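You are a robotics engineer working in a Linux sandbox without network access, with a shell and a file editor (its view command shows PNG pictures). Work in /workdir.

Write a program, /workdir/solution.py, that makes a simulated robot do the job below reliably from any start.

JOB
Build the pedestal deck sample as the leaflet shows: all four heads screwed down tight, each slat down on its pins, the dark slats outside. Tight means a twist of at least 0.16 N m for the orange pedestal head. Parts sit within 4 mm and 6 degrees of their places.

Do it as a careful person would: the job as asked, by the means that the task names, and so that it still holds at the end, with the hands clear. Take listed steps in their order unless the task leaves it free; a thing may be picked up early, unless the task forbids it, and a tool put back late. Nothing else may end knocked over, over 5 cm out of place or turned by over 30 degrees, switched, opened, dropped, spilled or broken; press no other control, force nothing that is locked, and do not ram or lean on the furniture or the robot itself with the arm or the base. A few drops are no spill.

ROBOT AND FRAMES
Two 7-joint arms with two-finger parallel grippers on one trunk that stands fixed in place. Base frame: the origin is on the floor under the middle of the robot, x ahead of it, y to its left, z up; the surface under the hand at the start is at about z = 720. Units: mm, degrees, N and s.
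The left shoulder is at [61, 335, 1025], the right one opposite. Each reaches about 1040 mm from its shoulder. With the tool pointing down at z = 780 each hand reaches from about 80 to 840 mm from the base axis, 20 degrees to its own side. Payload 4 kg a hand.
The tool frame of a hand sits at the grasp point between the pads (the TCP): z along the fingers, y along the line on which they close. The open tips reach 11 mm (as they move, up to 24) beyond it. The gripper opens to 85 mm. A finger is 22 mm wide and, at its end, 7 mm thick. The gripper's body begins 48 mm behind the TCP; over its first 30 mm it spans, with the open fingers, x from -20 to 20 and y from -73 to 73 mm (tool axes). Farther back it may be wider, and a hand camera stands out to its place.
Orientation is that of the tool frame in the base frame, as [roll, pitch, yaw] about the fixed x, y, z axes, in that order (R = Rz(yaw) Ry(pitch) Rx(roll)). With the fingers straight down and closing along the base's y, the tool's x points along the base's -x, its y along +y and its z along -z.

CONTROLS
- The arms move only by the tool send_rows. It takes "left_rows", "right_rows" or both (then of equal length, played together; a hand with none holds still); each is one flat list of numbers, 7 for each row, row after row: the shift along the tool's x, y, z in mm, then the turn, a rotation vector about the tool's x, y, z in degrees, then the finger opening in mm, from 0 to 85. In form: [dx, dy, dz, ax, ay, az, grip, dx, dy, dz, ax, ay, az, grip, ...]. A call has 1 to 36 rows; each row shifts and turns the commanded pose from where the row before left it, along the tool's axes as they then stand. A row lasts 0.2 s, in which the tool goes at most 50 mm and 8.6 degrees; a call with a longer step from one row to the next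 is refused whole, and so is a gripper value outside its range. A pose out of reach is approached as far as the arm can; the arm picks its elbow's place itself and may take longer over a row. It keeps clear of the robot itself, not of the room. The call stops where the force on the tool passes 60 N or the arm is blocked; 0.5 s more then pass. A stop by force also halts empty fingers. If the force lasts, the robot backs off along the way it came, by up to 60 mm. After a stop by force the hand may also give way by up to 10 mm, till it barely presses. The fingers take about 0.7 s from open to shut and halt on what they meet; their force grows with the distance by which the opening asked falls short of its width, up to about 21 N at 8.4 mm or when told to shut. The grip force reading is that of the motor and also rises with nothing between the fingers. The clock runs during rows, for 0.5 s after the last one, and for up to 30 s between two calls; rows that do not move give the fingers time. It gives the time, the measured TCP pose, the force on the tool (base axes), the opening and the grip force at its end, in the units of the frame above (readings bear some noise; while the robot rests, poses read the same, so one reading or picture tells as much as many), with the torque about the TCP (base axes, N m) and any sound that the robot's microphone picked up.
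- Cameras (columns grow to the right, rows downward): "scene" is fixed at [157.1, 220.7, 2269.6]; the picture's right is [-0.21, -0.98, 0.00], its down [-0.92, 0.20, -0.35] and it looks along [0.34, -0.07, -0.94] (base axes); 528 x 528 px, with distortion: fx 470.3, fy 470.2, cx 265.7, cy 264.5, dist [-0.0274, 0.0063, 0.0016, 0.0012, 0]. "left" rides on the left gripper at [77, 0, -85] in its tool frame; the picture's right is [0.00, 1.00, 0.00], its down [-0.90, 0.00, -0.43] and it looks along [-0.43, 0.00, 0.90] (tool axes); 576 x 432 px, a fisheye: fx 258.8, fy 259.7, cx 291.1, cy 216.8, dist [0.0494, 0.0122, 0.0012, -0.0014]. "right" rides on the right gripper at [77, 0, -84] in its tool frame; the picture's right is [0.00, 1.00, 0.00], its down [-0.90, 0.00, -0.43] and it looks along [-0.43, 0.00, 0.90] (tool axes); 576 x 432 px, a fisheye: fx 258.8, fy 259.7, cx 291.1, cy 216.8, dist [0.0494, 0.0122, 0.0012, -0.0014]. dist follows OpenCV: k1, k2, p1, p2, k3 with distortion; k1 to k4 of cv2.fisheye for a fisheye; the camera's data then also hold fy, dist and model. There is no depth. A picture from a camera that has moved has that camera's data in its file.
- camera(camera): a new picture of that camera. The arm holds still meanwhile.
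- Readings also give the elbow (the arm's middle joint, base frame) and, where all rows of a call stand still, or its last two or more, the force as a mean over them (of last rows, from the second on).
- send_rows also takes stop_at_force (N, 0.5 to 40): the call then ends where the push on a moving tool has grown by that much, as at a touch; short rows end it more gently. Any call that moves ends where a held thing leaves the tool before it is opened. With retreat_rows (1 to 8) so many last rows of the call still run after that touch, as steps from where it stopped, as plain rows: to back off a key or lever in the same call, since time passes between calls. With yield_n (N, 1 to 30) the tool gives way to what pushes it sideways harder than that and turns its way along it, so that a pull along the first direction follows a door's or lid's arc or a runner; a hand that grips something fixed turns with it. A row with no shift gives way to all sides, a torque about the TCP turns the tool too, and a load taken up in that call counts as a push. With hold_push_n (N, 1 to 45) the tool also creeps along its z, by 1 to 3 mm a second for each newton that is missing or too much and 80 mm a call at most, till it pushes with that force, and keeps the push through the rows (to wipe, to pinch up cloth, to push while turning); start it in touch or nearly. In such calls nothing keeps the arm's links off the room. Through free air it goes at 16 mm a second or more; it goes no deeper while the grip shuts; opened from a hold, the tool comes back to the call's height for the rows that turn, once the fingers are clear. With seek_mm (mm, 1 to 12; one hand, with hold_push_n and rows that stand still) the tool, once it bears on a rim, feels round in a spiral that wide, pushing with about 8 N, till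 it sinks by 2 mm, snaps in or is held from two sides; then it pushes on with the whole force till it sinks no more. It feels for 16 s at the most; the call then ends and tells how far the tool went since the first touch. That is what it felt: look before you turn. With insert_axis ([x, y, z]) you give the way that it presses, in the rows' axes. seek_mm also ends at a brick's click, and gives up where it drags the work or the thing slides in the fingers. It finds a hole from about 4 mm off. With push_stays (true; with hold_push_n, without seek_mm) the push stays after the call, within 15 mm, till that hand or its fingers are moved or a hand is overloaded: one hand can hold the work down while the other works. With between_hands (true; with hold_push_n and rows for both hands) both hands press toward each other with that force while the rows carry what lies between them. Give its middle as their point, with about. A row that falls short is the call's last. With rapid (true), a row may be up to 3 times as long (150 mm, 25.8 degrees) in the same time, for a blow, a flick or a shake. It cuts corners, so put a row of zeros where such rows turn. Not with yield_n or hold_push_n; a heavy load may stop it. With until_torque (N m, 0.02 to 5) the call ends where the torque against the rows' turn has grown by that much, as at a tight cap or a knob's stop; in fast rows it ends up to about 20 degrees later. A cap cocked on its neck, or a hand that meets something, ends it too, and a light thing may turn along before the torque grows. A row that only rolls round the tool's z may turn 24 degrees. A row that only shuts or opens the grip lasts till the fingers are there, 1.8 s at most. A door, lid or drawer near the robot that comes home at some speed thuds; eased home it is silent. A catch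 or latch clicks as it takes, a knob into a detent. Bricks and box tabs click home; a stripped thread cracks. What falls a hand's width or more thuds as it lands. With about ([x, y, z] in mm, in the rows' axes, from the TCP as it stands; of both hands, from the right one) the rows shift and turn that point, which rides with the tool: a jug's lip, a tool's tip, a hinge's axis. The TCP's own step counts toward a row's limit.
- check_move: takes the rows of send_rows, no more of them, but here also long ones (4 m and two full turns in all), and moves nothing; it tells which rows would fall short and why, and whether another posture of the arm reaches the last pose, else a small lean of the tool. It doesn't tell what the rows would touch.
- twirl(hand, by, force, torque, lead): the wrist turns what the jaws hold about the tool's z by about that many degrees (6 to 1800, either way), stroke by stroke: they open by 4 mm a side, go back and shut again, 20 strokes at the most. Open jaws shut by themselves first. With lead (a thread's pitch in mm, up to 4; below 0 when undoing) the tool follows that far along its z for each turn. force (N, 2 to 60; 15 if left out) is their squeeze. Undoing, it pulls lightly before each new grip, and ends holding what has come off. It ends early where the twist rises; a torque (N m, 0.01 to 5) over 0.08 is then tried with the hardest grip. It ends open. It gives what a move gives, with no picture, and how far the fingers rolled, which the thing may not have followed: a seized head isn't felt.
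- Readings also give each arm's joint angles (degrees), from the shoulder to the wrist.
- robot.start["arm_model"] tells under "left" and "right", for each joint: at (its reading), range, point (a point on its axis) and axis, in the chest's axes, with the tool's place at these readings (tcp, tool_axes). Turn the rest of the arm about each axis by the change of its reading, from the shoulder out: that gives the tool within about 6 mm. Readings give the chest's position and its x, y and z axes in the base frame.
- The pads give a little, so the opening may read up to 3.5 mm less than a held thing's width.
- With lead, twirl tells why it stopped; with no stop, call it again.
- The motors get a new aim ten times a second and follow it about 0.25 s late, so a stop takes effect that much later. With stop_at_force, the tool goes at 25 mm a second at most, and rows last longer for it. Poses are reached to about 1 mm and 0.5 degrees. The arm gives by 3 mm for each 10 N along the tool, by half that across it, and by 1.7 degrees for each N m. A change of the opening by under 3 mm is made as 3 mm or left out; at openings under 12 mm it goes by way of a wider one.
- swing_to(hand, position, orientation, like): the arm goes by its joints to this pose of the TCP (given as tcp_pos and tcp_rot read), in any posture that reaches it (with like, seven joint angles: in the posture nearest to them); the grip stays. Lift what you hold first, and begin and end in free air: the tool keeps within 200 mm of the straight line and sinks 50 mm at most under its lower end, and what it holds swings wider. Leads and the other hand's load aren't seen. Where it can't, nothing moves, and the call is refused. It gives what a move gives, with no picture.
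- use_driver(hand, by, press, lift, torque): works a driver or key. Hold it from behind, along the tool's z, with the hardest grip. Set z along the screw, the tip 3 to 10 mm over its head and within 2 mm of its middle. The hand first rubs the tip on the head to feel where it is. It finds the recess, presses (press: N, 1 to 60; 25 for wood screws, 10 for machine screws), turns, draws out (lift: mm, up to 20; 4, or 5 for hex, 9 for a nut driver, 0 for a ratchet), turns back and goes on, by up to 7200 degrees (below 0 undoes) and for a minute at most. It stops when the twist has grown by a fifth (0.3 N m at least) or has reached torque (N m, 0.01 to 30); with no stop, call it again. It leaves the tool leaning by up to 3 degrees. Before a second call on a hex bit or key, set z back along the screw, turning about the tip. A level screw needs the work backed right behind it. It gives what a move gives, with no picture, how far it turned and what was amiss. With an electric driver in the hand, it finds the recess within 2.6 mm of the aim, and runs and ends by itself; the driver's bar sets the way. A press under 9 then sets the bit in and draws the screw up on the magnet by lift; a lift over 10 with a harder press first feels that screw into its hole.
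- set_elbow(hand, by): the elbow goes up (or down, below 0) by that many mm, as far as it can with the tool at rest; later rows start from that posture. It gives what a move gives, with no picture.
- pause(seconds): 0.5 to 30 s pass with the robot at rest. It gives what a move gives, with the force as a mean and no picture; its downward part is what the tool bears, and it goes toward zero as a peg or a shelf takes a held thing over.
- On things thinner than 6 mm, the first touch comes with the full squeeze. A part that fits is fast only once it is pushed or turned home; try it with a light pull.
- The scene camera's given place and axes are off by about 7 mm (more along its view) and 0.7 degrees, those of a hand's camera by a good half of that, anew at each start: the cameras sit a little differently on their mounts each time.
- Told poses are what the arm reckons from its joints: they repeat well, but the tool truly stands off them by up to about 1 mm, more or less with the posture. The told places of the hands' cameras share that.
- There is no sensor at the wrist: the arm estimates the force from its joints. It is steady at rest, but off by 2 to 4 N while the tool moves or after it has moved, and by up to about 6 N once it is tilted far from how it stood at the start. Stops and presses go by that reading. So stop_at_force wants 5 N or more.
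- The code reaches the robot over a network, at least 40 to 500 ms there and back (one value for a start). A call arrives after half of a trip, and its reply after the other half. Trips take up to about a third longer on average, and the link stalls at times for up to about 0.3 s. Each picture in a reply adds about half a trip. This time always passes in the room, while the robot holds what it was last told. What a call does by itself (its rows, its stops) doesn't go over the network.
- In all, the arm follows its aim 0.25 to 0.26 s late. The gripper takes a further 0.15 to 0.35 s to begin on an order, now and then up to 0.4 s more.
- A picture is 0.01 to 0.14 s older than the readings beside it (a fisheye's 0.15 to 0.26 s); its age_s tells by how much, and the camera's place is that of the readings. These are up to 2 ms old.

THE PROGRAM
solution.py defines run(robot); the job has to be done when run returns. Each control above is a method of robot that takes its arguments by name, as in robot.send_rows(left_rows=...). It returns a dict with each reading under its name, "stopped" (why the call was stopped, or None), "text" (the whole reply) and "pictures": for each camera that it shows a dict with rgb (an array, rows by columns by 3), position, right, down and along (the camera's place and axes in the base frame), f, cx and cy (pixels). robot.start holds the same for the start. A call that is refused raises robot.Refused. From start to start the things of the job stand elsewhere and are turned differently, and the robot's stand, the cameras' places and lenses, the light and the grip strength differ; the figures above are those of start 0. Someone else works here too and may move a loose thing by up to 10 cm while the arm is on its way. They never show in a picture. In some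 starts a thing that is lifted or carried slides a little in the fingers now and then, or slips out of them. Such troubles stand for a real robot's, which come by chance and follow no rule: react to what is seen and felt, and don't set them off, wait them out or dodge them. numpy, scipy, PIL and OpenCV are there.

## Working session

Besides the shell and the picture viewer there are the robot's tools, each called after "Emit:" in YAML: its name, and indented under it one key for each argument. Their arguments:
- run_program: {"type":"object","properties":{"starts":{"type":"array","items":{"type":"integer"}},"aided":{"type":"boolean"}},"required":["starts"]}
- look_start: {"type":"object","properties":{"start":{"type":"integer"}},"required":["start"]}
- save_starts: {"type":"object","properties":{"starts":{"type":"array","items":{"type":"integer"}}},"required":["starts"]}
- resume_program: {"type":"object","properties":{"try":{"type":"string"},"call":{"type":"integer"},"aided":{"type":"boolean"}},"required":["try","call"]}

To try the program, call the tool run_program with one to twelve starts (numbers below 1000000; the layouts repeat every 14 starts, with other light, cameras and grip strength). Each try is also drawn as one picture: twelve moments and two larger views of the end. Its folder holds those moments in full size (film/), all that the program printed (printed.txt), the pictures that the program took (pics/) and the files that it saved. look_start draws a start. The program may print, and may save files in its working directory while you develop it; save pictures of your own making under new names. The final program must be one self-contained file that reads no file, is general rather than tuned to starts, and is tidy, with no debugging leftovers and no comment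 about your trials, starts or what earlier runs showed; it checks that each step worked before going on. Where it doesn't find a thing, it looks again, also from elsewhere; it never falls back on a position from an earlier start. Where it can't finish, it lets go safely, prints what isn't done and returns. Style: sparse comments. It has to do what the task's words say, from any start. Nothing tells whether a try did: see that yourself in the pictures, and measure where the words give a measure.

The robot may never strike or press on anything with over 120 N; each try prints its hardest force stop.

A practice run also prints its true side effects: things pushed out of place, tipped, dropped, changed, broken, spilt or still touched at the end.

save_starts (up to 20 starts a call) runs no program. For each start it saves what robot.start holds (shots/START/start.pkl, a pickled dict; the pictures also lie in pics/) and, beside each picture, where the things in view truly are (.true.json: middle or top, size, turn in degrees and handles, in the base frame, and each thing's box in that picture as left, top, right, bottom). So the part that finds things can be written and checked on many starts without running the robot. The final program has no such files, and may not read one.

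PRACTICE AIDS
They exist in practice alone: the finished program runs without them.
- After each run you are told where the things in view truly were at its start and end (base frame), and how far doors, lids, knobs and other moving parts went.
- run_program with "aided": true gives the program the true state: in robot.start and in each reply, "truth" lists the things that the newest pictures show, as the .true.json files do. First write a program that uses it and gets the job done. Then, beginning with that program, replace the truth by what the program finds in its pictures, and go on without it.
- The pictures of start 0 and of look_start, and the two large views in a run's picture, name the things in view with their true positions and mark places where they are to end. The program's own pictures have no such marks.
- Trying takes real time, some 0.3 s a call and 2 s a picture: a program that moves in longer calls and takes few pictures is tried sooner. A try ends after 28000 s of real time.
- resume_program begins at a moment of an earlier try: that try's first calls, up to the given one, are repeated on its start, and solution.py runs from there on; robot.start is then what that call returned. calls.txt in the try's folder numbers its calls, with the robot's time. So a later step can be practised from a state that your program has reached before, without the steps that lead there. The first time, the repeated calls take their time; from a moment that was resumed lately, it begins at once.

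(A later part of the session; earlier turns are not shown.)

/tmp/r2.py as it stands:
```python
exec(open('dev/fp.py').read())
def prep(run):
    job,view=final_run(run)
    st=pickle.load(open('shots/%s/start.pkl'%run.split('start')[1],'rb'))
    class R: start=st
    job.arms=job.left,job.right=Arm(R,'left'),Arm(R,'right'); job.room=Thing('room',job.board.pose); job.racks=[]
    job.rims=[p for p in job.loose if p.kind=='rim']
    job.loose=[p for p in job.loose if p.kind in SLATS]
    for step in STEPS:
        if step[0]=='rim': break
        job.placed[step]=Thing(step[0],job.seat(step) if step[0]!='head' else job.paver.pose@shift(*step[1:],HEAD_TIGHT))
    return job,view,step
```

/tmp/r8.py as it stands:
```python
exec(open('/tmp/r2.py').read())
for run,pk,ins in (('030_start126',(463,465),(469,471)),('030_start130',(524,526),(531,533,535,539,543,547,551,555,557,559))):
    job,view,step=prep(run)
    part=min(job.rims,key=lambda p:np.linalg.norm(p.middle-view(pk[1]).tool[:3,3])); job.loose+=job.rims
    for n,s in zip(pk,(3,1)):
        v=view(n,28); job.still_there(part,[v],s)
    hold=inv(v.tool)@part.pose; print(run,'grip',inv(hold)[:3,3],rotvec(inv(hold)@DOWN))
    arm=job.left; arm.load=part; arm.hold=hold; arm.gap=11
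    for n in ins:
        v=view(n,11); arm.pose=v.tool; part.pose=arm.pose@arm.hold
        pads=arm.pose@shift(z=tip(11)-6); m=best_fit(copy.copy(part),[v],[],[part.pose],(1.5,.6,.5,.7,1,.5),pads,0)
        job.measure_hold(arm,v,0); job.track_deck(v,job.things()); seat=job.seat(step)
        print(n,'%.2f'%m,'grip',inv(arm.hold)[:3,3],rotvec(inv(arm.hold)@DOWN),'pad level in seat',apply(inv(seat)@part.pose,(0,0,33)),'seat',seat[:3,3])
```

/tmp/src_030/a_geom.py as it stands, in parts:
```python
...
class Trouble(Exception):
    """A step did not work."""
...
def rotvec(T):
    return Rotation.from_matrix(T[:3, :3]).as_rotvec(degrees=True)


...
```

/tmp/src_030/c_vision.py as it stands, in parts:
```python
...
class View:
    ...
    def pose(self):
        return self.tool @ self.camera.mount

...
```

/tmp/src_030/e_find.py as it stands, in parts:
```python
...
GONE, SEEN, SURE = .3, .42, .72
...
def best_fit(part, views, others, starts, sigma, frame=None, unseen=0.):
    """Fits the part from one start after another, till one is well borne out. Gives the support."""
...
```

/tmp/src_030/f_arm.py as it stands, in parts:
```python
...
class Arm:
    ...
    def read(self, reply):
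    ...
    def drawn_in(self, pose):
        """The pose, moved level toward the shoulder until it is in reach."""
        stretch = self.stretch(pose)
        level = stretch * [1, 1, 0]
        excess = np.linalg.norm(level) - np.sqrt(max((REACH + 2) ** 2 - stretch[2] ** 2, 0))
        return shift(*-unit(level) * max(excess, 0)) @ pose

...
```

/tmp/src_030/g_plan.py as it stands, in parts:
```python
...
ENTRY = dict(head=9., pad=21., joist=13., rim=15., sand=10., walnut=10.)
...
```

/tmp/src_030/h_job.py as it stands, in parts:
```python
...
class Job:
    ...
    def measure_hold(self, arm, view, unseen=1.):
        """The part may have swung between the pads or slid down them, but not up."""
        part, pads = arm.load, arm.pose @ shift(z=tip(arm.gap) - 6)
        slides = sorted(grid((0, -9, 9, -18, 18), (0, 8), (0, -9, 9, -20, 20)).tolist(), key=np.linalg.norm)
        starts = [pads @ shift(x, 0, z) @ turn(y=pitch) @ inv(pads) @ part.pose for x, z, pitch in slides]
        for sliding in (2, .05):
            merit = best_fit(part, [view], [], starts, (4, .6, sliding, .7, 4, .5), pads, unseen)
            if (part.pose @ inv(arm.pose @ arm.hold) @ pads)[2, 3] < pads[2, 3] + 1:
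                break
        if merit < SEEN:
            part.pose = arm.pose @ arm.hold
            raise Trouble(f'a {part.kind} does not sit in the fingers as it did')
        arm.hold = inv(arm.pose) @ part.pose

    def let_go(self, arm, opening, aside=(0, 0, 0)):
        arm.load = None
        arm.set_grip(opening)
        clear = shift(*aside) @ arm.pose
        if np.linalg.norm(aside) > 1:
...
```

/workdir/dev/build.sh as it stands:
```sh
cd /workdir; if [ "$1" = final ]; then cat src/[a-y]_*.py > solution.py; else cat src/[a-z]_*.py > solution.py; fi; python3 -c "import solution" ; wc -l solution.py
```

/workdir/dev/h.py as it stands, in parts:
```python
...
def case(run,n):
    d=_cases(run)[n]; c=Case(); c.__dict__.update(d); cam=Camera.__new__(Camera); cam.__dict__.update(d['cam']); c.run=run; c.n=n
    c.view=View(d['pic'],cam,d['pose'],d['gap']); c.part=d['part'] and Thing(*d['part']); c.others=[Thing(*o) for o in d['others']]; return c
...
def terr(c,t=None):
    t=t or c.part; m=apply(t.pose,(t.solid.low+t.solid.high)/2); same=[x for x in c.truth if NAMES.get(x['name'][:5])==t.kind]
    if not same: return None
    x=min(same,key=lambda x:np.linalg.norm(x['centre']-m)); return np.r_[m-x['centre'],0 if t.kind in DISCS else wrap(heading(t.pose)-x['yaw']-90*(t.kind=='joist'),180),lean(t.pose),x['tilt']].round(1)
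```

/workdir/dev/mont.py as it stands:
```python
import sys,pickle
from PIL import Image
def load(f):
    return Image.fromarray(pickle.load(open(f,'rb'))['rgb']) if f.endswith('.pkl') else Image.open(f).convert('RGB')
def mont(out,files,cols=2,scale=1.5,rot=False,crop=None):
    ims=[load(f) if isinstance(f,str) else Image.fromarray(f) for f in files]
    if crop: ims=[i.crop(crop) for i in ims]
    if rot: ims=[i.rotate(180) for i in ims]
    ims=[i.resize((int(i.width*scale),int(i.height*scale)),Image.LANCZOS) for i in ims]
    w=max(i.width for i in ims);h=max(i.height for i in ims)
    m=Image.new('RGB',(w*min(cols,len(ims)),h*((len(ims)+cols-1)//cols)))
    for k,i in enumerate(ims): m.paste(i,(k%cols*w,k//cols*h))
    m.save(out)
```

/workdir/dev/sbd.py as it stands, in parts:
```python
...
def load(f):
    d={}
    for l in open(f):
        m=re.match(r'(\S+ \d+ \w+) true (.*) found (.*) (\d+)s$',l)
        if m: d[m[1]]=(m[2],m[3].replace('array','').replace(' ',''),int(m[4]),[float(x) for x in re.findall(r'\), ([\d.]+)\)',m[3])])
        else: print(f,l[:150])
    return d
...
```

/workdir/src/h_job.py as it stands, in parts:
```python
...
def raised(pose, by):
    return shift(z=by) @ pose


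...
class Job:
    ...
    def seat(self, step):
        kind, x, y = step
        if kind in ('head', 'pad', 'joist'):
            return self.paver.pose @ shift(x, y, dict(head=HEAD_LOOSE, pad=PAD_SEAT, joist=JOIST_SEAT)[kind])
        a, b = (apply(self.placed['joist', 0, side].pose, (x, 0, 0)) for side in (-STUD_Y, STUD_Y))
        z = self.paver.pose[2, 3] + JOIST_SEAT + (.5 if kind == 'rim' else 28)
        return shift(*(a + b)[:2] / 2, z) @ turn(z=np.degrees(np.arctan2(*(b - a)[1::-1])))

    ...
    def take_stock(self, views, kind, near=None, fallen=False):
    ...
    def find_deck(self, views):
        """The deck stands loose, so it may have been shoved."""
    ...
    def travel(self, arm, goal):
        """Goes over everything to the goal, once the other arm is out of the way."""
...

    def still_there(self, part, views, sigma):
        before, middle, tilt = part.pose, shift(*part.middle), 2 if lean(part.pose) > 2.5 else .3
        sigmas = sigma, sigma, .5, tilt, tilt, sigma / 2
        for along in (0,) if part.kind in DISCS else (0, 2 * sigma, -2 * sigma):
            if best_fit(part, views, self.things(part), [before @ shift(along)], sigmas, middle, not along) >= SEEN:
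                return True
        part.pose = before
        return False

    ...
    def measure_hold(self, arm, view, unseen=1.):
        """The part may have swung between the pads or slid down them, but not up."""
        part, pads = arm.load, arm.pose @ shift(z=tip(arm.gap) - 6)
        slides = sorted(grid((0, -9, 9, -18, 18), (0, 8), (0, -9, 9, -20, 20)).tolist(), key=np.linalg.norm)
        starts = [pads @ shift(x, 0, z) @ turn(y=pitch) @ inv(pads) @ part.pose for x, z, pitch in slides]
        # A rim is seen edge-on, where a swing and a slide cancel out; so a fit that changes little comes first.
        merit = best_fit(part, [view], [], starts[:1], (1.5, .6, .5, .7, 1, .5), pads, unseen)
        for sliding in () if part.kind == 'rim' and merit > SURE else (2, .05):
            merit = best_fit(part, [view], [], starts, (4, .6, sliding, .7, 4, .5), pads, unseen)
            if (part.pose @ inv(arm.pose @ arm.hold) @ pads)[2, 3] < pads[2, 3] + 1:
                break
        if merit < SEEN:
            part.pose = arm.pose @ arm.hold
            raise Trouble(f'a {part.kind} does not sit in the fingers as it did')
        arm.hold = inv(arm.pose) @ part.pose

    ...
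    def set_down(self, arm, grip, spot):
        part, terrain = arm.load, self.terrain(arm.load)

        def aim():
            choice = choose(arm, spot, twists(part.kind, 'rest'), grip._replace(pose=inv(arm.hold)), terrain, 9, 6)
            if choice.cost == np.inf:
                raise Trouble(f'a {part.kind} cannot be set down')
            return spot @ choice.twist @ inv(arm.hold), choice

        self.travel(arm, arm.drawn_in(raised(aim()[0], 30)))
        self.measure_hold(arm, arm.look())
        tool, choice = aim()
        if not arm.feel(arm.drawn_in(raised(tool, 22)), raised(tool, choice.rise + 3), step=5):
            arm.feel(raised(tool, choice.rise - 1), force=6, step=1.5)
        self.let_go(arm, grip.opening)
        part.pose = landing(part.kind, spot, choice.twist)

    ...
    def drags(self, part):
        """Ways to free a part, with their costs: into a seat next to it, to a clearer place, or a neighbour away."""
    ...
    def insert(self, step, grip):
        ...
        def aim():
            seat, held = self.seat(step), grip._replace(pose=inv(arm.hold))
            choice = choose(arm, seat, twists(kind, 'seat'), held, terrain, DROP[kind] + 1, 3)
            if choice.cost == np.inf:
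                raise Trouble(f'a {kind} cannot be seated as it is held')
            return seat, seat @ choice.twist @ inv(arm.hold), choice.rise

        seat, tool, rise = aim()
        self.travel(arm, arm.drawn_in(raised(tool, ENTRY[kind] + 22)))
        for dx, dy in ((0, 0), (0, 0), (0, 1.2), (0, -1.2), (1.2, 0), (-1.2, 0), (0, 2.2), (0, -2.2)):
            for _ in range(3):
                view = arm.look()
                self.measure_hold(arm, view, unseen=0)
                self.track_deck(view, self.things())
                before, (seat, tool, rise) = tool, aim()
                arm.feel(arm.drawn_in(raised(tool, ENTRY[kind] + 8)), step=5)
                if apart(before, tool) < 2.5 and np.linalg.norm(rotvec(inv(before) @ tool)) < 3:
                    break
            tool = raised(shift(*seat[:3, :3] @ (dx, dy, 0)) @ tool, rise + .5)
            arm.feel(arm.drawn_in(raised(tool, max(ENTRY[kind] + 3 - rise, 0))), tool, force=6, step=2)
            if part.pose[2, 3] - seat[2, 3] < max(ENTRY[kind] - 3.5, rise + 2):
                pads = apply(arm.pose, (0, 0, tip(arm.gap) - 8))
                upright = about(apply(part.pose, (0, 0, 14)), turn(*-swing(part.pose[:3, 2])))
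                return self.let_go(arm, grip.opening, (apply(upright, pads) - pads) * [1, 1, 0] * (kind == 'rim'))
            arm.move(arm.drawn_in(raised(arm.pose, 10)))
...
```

View /tmp/m1.png

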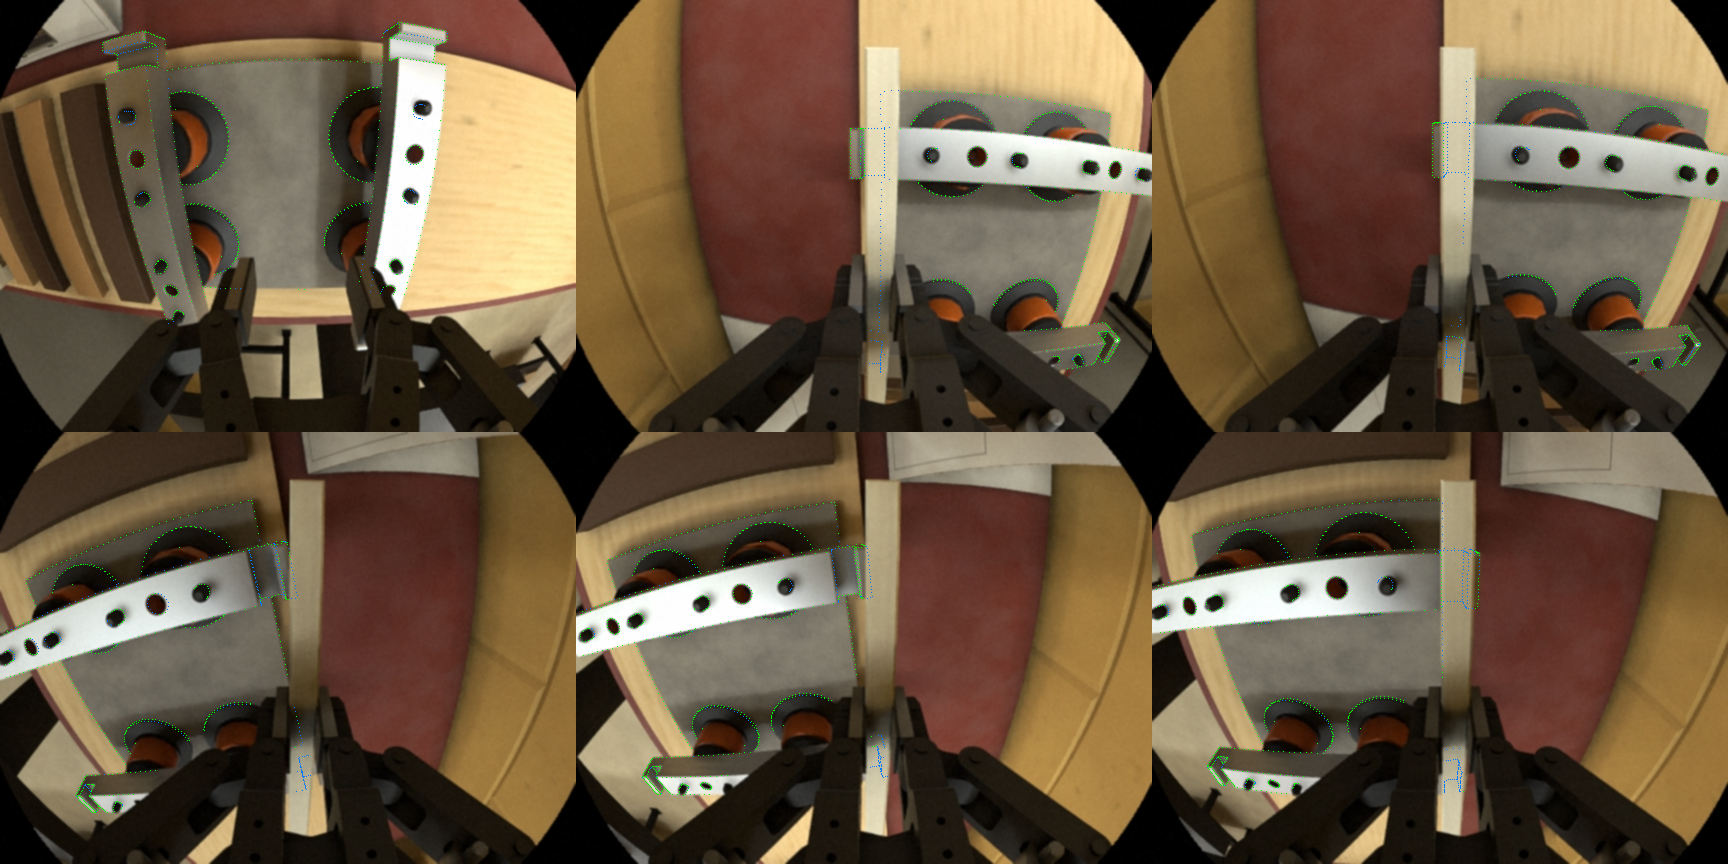

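```bash
cd /workdir; python3 - <<'E'
p='src/h_job.py'; s=open(p).read()
old=s[s.index("        # A rim is seen edge-on, where"):s.index("        arm.hold = inv(arm.pose) @ part.pose")]
new='''        for sliding in (2, .05):
            merit = best_fit(part, [view], [], starts, (4, .6, sliding, .7, 4, .5), pads, unseen)
            if (part.pose @ inv(arm.pose @ arm.hold) @ pads)[2, 3] < pads[2, 3] + 1:
                break
        if merit < SEEN:
            part.pose = arm.pose @ arm.hold
            raise Trouble(f'a {part.kind} does not sit in the fingers as it did')
        if part.kind == 'rim':
            # Seen edge-on, a swing and a slide cancel out, so a fit that changes little is preferred.
            steady, enough = copy.copy(part), min(SURE, merit - .05)
            if best_fit(steady, [view], [], starts[:1], (1.5, .6, .5, .7, 1, .5), pads, unseen) > enough:
                part.pose = steady.pose
'''
s=s.replace(old,new)
def sub(old,new):
    global s
    assert s.count(old)==1,old
    s=s.replace(old,new)
sub('''    def still_there(self, part, views, sigma):''','''    def turn_aloft(self, arm, tool, height):
        """If a new aim calls for a large turn of the hand, makes it over everything."""
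        if np.linalg.norm(rotvec(inv(arm.pose) @ tool)) > 25:
            self.travel(arm, arm.drawn_in(raised(tool, height)))

    def still_there(self, part, views, sigma):''')
sub('''        tool, choice = aim()
''','''        tool, choice = aim()
        self.turn_aloft(arm, tool, 30)
''')
sub('''                before, (seat, tool, rise) = tool, aim()
''','''                before, (seat, tool, rise) = tool, aim()
                self.turn_aloft(arm, tool, ENTRY[kind] + 22)
''')
open(p,'w').write(s)
E
python3 /tmp/r8.py; diff -r /tmp/src_030 src; cat > /tmp/r10.py <<'E'
exec(open('/tmp/r2.py').read())
job,view,step=prep('030_start126'); seat=job.seat(step)
V=[view(n) for n in (505,508,510)]; job.find_deck(V); job.loose.append(job.rims[0]); job.take_stock(V,'rim',seat[:3,3],True); part=job.loose[-1]
print(part.kind,part.pose[:3,3],job.seat(step)[:3,3],[(c,t.kind,w) for c,t,w in job.drags(part)])
RC=pickle.load(open('/tmp/rimcases.pkl','rb')); D=collections.defaultdict(dict)
for r,n,d in RC: D[r][n]=d
_cases=lambda r:D[r]
E=[]
for r,n,d in RC:
    c=case(r,n); arm=job.left; arm.load=c.part; arm.pose=c.view.tool; arm.hold=inv(arm.pose)@c.part.pose; arm.gap=c.gap
    try: job.measure_hold(arm,c.view,0)
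    except Trouble as e: print(r,n,e); continue
    t=terr(c); E.append([t[:3]@c.part.pose[:3,0],t[2]])
    if abs(E[-1][0])>1.5: print(r,n,np.round(E[-1],1))
print(np.median(np.abs(E),0))
E
python3 /tmp/r10.py
```

```text
030_start126 grip [26.95  0.76 47.03] [ -0.12 -14.97   0.19]
469 0.83 grip [26.25  0.36 46.92] [ -0.03 -15.18   0.04] pad level in seat [ 0.81  3.93 69.46] seat [799.98 182.14 795.18]
471 0.83 grip [26.09  0.26 46.92] [ -0.   -15.35  -0.01] pad level in seat [ 3.93  3.24 63.15] seat [800.24 181.99 795.42]
030_start130 grip [29.3   1.19 49.34] [ 0.2  -7.64  0.18]
531 0.84 grip [28.93  0.76 49.36] [ 0.37 -7.86  0.39] pad level in seat [ 2.16  7.66 71.36] seat [803.21 184.42 794.63]
533 0.78 grip [29.21  0.35 49.32] [ 0.47 -7.44  0.24] pad level in seat [ 1.37  4.48 67.63] seat [803.52 184.29 794.93]
535 0.78 grip [29.48  0.35 49.34] [ 0.5  -7.39  0.43] pad level in seat [-4.66  4.09 70.65] seat [800.86 187.09 794.45]
539 0.71 grip [30.87  0.14 49.47] [ 0.58 -4.83  0.56] pad level in seat [-2.49  0.62 82.7 ] seat [800.76 186.64 793.94]
543 0.63 grip [27.13  0.12 55.43] [ 0.56 -8.79  0.35] pad level in seat [ 0.79  5.7  63.64] seat [800.46 186.42 794.25]
547 0.65 grip [27.27  0.12 55.38] [ 0.56 -8.58  0.31] pad level in seat [ 1.63  4.45 65.05] seat [800.51 186.64 793.98]
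551 0.74 grip [27.41  0.16 55.33] [ 0.56 -8.38  0.27] pad level in seat [ 2.04  5.13 65.54] seat [800.39 186.66 793.7 ]
555 0.74 grip [27.46  0.2  55.28] [ 0.54 -8.21  0.25] pad level in seat [ 4.61  5.54 63.51] seat [800.44 185.29 793.66]
557 0.65 grip [27.6   0.2  55.24] [ 0.54 -8.12  0.23] pad level in seat [ 0.19  5.09 61.48] seat [800.5  185.32 793.92]
559 0.74 grip [27.59  0.19 55.17] [ 0.55 -7.92  0.25] pad level in seat [ 0.62  3.27 62.72] seat [800.13 185.19 793.39]
diff -r /tmp/src_030/h_job.py src/h_job.py
222a223,227
>     def turn_aloft(self, arm, tool, height):
>         """If a new aim calls for a large turn of the hand, makes it over everything."""
>         if np.linalg.norm(rotvec(inv(arm.pose) @ tool)) > 25:
>             self.travel(arm, arm.drawn_in(raised(tool, height)))
> 
283a289,293
>         if part.kind == 'rim':
>             # Seen edge-on, a swing and a slide cancel out, so a fit that changes little is preferred.
>             steady, enough = copy.copy(part), min(SURE, merit - .05)
>             if best_fit(steady, [view], [], starts[:1], (1.5, .6, .5, .7, 1, .5), pads, unseen) > enough:
>                 part.pose = steady.pose
306a317
>         self.turn_aloft(arm, tool, 30)
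378a390,392
>         if part.kind == 'rim':
>             # The fingers give before it follows them; it drops in as its notches pass over the joists.
>             ways = [way + 5 * np.sign(way[:2] @ part.pose[:2, 0]) * part.pose[:3, 0] for way in ways]
494a509
>                 self.turn_aloft(arm, tool, ENTRY[kind] + 22)
rim [800.46 186.51 807.33] [800.44 182.22 794.71] [(np.float64(0.24603395672237502), 'rim', array([ 0.01, -9.39, -0.  ]))]
012_start13 388 [1.6 0.6]
012_start13 392 a rim does not sit in the fingers as it did
012_start13 407 [ 3.1 -0.2]
012_start13 409 [ 8.1 -3.8]
012_start13 411 [ 8.2 -4.1]
017_start46 427 [ 2.1 -0. ]
021_start73 524 [ 2.2 -7.9]
021_start73 526 [ 2.1 -8. ]
021_start73 534 [  2.  -11.3]
021_start73 536 [  1.7 -10.9]
021_start73 538 [  2.  -24.6]
[0.48 0.7 ]
```

```bash
cd /workdir; for s in 127 129; do cat runs/030_start$s/printed.txt; ls runs/030_start$s/pics/*.png | sed 's/.*\///;s/.png//;s/_left/L/;s/_right/R/' | sed -n 35,100p | tr '\n' ' '; echo; done; head -20 dev/mock2.py | cut -c1-200
```

```text
Trouble: the fingers did not get round a pad.
The deck sample is built.
353L 357R 361R 363R 365R 367R 369R 373R 381L 383L 387L 392L 395R 397R 402R 409L 411L 415L 417L 422L 426R 428R 432R 439L 441L 445L 451L 454R 456R 460R 467L 469L 474L 479L 481L 483L 487L 489L 493L 497L 503L 505L 508L 512L 518L 520L 522L 526L 528L 532L 536L 540L 548L 550L 552L 556L 562L 564L 566L 570L 580L 582L 584L 588L 594L 596L 
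Trouble: the fingers did not get round a pad.
Trouble: a joist left the fingers.
The deck sample is built.
277L 281R 283R 287R 294L 296L 301L 306L 309R 311R 315R 323L 325L 329L 334L 338R 340R 344R 351L 353L 357L 363L 366R 368R 372R 379L 381L 387L 389L 391L 393L 395L 399L 404L 406L 408L 414L 416L 418L 420L 422L 426L 432L 435L 437L 441L 447L 449L 451L 455L 462L 465L 467L 471L 477L 479L 481L 485L 495L 497L 499L 503L 509L 511L 515L 524L 
import sys; args=sys.argv[1:]; __name__='m'; exec(open('dev/mock.py').read())
def staged(n,k):
    r,job=world(n)
    for st in STEPS[:k]:
        p=next(p for p in job.loose if p.kind==st[0]); job.loose.remove(p); p.pose=job.seat(st)@shift(z=-12*(st[0]=='head')); job.placed[st]=p
    return r,job
kind=args[0]
for seed in range(int(args[1]),int(args[2])):
    rng=np.random.default_rng(seed); k=rng.choice([i for i,s in enumerate(STEPS) if s[0]==kind]); r,job=staged(seed%14,k)
    p=next(p for p in job.loose if p.kind==kind); ter=Terrain(job.things(p)); st=list(stances(kind,True)); S=st[rng.integers(1,len(st))][0]
    u=rng.random(); xy=u*p.pose[:2,3]+(1-u)*job.seat(STEPS[k])[:2,3]+rng.normal(0,20,2)
    p.pose=shift(*xy,731)@turn(z=rng.random()*360 if kind in DISCS else rng.normal(0,25)+180*rng.integers(2))@S
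    p.pose=raised(p.pose,ter.rise(p.pose[None],p.solid.skin(4.),0)[0]); p.pose=(ter.tippings(p)+[p.pose])[0] if p.pose[2,3]-S[2,3]>744 else p.pose
    job.strays.append(p); t=time.time(); print(seed,'mid',(p.middle-job.paver.pose[:3,3]).round(),'lean %.0f yaw %.0f'%(lean(p.pose),heading(p.pose)),end=':')
    try: job.fit_part(STEPS[k])
    except Trouble as e: print(' FAIL',e,end='')
    print(' | clock %.0f reach %.0f roll %.0f cpu %.0f'%(r.clock,r.maxreach,r.maxroll,time.time()-t),flush=True)
```

```bash
cd /workdir; python3 - <<'E'
exec(open('dev/mont.py').read())
a='runs/030_start127/pics/%03d_right.png'; b='runs/030_start129/pics/%03d_left.png'
mont('/tmp/m1.png',[a%n for n in (357,363,367,369)]+[b%n for n in (379,381,389,395)],cols=4,scale=.8)
import json
for f in [a%n for n in (357,367,369)]+[b%n for n in (379,381,393,395)]:
    j=json.load(open(f[:-3]+'json')); print(f[-13:],[round(v,1) for v in j['position']],[round(v,2) for v in j['along']])
E
(for k in rim sand; do OMP_NUM_THREADS=1 timeout 100 python3 dev/mock2.py $k 0 3 2>&1 | cut -c1-220 | tail -4 & done; wait)
```

```text
357_right.png [804.9, -313.8, 903.2] [-0.43, 0.0, -0.9]
367_right.png [768.8, -232.3, 901.8] [-0.38, -0.21, -0.9]
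369_right.png [769.1, -232.6, 836.7] [-0.38, -0.21, -0.9]
/379_left.png [661.5, -184.1, 901.6] [-0.38, 0.21, -0.9]
/381_left.png [662.1, -183.5, 837.0] [-0.38, 0.21, -0.9]
/393_left.png [734.6, -176.7, 921.7] [-0.16, 0.09, -0.98]
/395_left.png [734.6, -176.8, 856.8] [-0.16, 0.09, -0.98]
0 mid [-76. 150.  25.] lean 90 yaw 174: Lri20/2 lean90>(618,-125) Rri0/0 HAND | clock 79 reach 634 roll 72 cpu 1
1 mid [ -7. 454.  47.] lean 146 yaw -161: FAIL there is no room for the left hand | clock 11 reach 545 roll 0 cpu 1
2 mid [-94. 115.  87.] lean 114 yaw -139: Lri35/0 lean90>(650,-94) Rri0/0 HAND | clock 77 reach 727 roll 71 cpu 1
0 mid [-10. 119. 129.] lean 90 yaw 168: Lsa33/0 lean90 Rsa0/0 HAND | clock 86 reach 727 roll 90 cpu 2
1 mid [ -6. 235.  27.] lean 163 yaw -167: Lsa17/0 lean180 Rsa0/0 HAND lean90 Rsa0/0 HAND | clock 134 reach 727 roll 96 cpu 2
2 mid [-31.  81. 134.] lean 90 yaw 45: Lsa0/0 lean90 Lsa0/0 lean90 Rsa0/0 HAND | clock 107 reach 720 roll 99 cpu 2
```

View /tmp/m1.png

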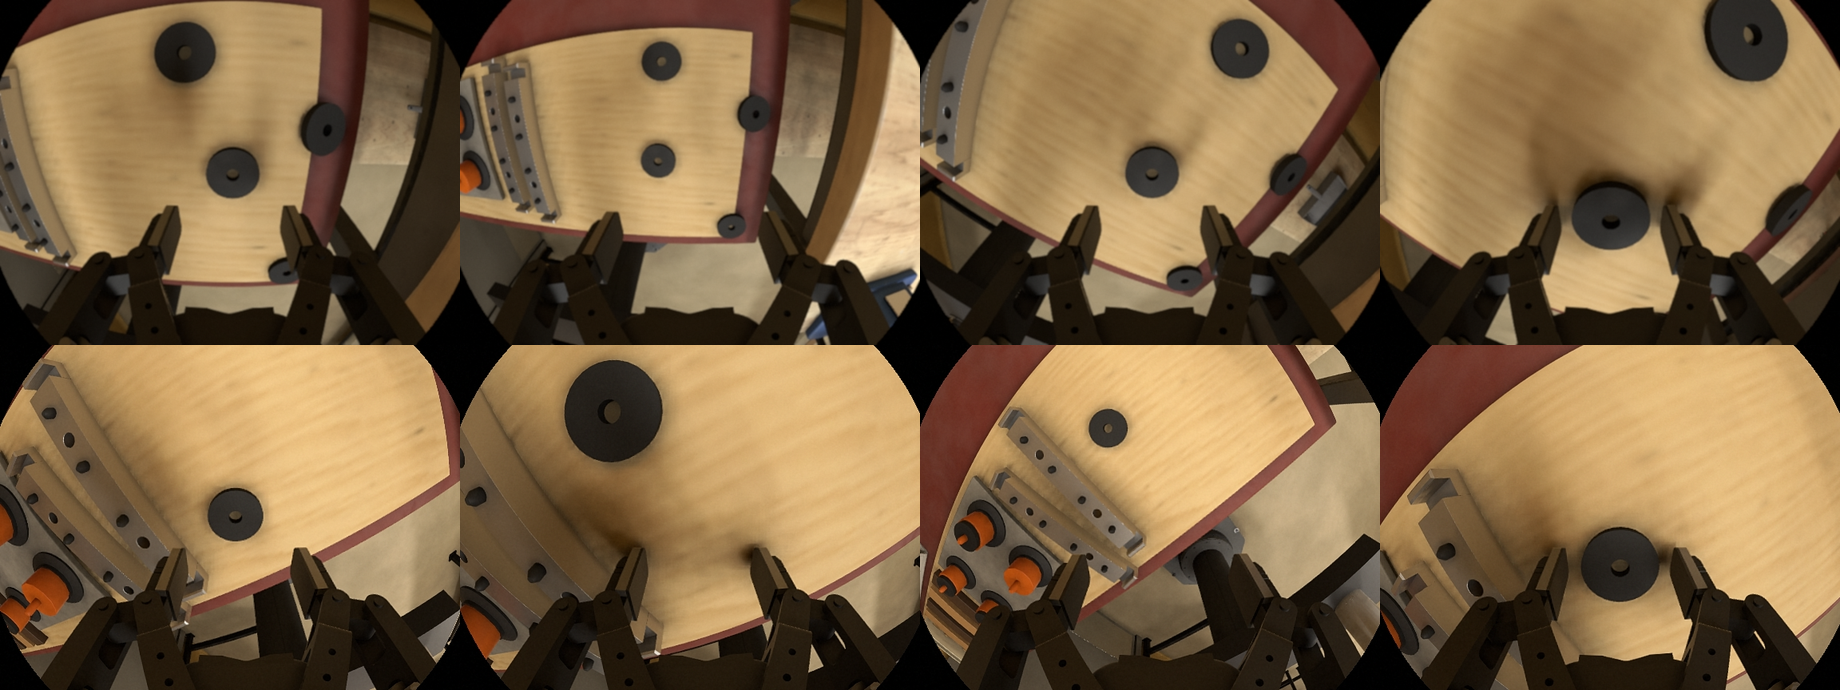

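```bash
cd /workdir; sh dev/build.sh final; diff /tmp/solution_030.py solution.py; python3 -m pyflakes solution.py 2>&1 | head; python3 -c "import solution"; awk 'length>120' solution.py | wc -l; grep -n "pickle\|open(\|truth" solution.py; rm -rf __pycache__; cp solution.py /tmp/solution_031.py; cp -r src /tmp/src_031
```

```text
1953 solution.py
1474a1475,1479
>     def turn_aloft(self, arm, tool, height):
>         """If a new aim calls for a large turn of the hand, makes it over everything."""
>         if np.linalg.norm(rotvec(inv(arm.pose) @ tool)) > 25:
>             self.travel(arm, arm.drawn_in(raised(tool, height)))
> 
1535a1541,1545
>         if part.kind == 'rim':
>             # Seen edge-on, a swing and a slide cancel out, so a fit that changes little is preferred.
>             steady, enough = copy.copy(part), min(SURE, merit - .05)
>             if best_fit(steady, [view], [], starts[:1], (1.5, .6, .5, .7, 1, .5), pads, unseen) > enough:
>                 part.pose = steady.pose
1558a1569
>         self.turn_aloft(arm, tool, 30)
1630a1642,1644
>         if part.kind == 'rim':
>             # The fingers give before it follows them; it drops in as its notches pass over the joists.
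>             ways = [way + 5 * np.sign(way[:2] @ part.pose[:2, 0]) * part.pose[:3, 0] for way in ways]
1746a1761
>                 self.turn_aloft(arm, tool, ENTRY[kind] + 22)
python3.13: No module named pyflakes
0
```

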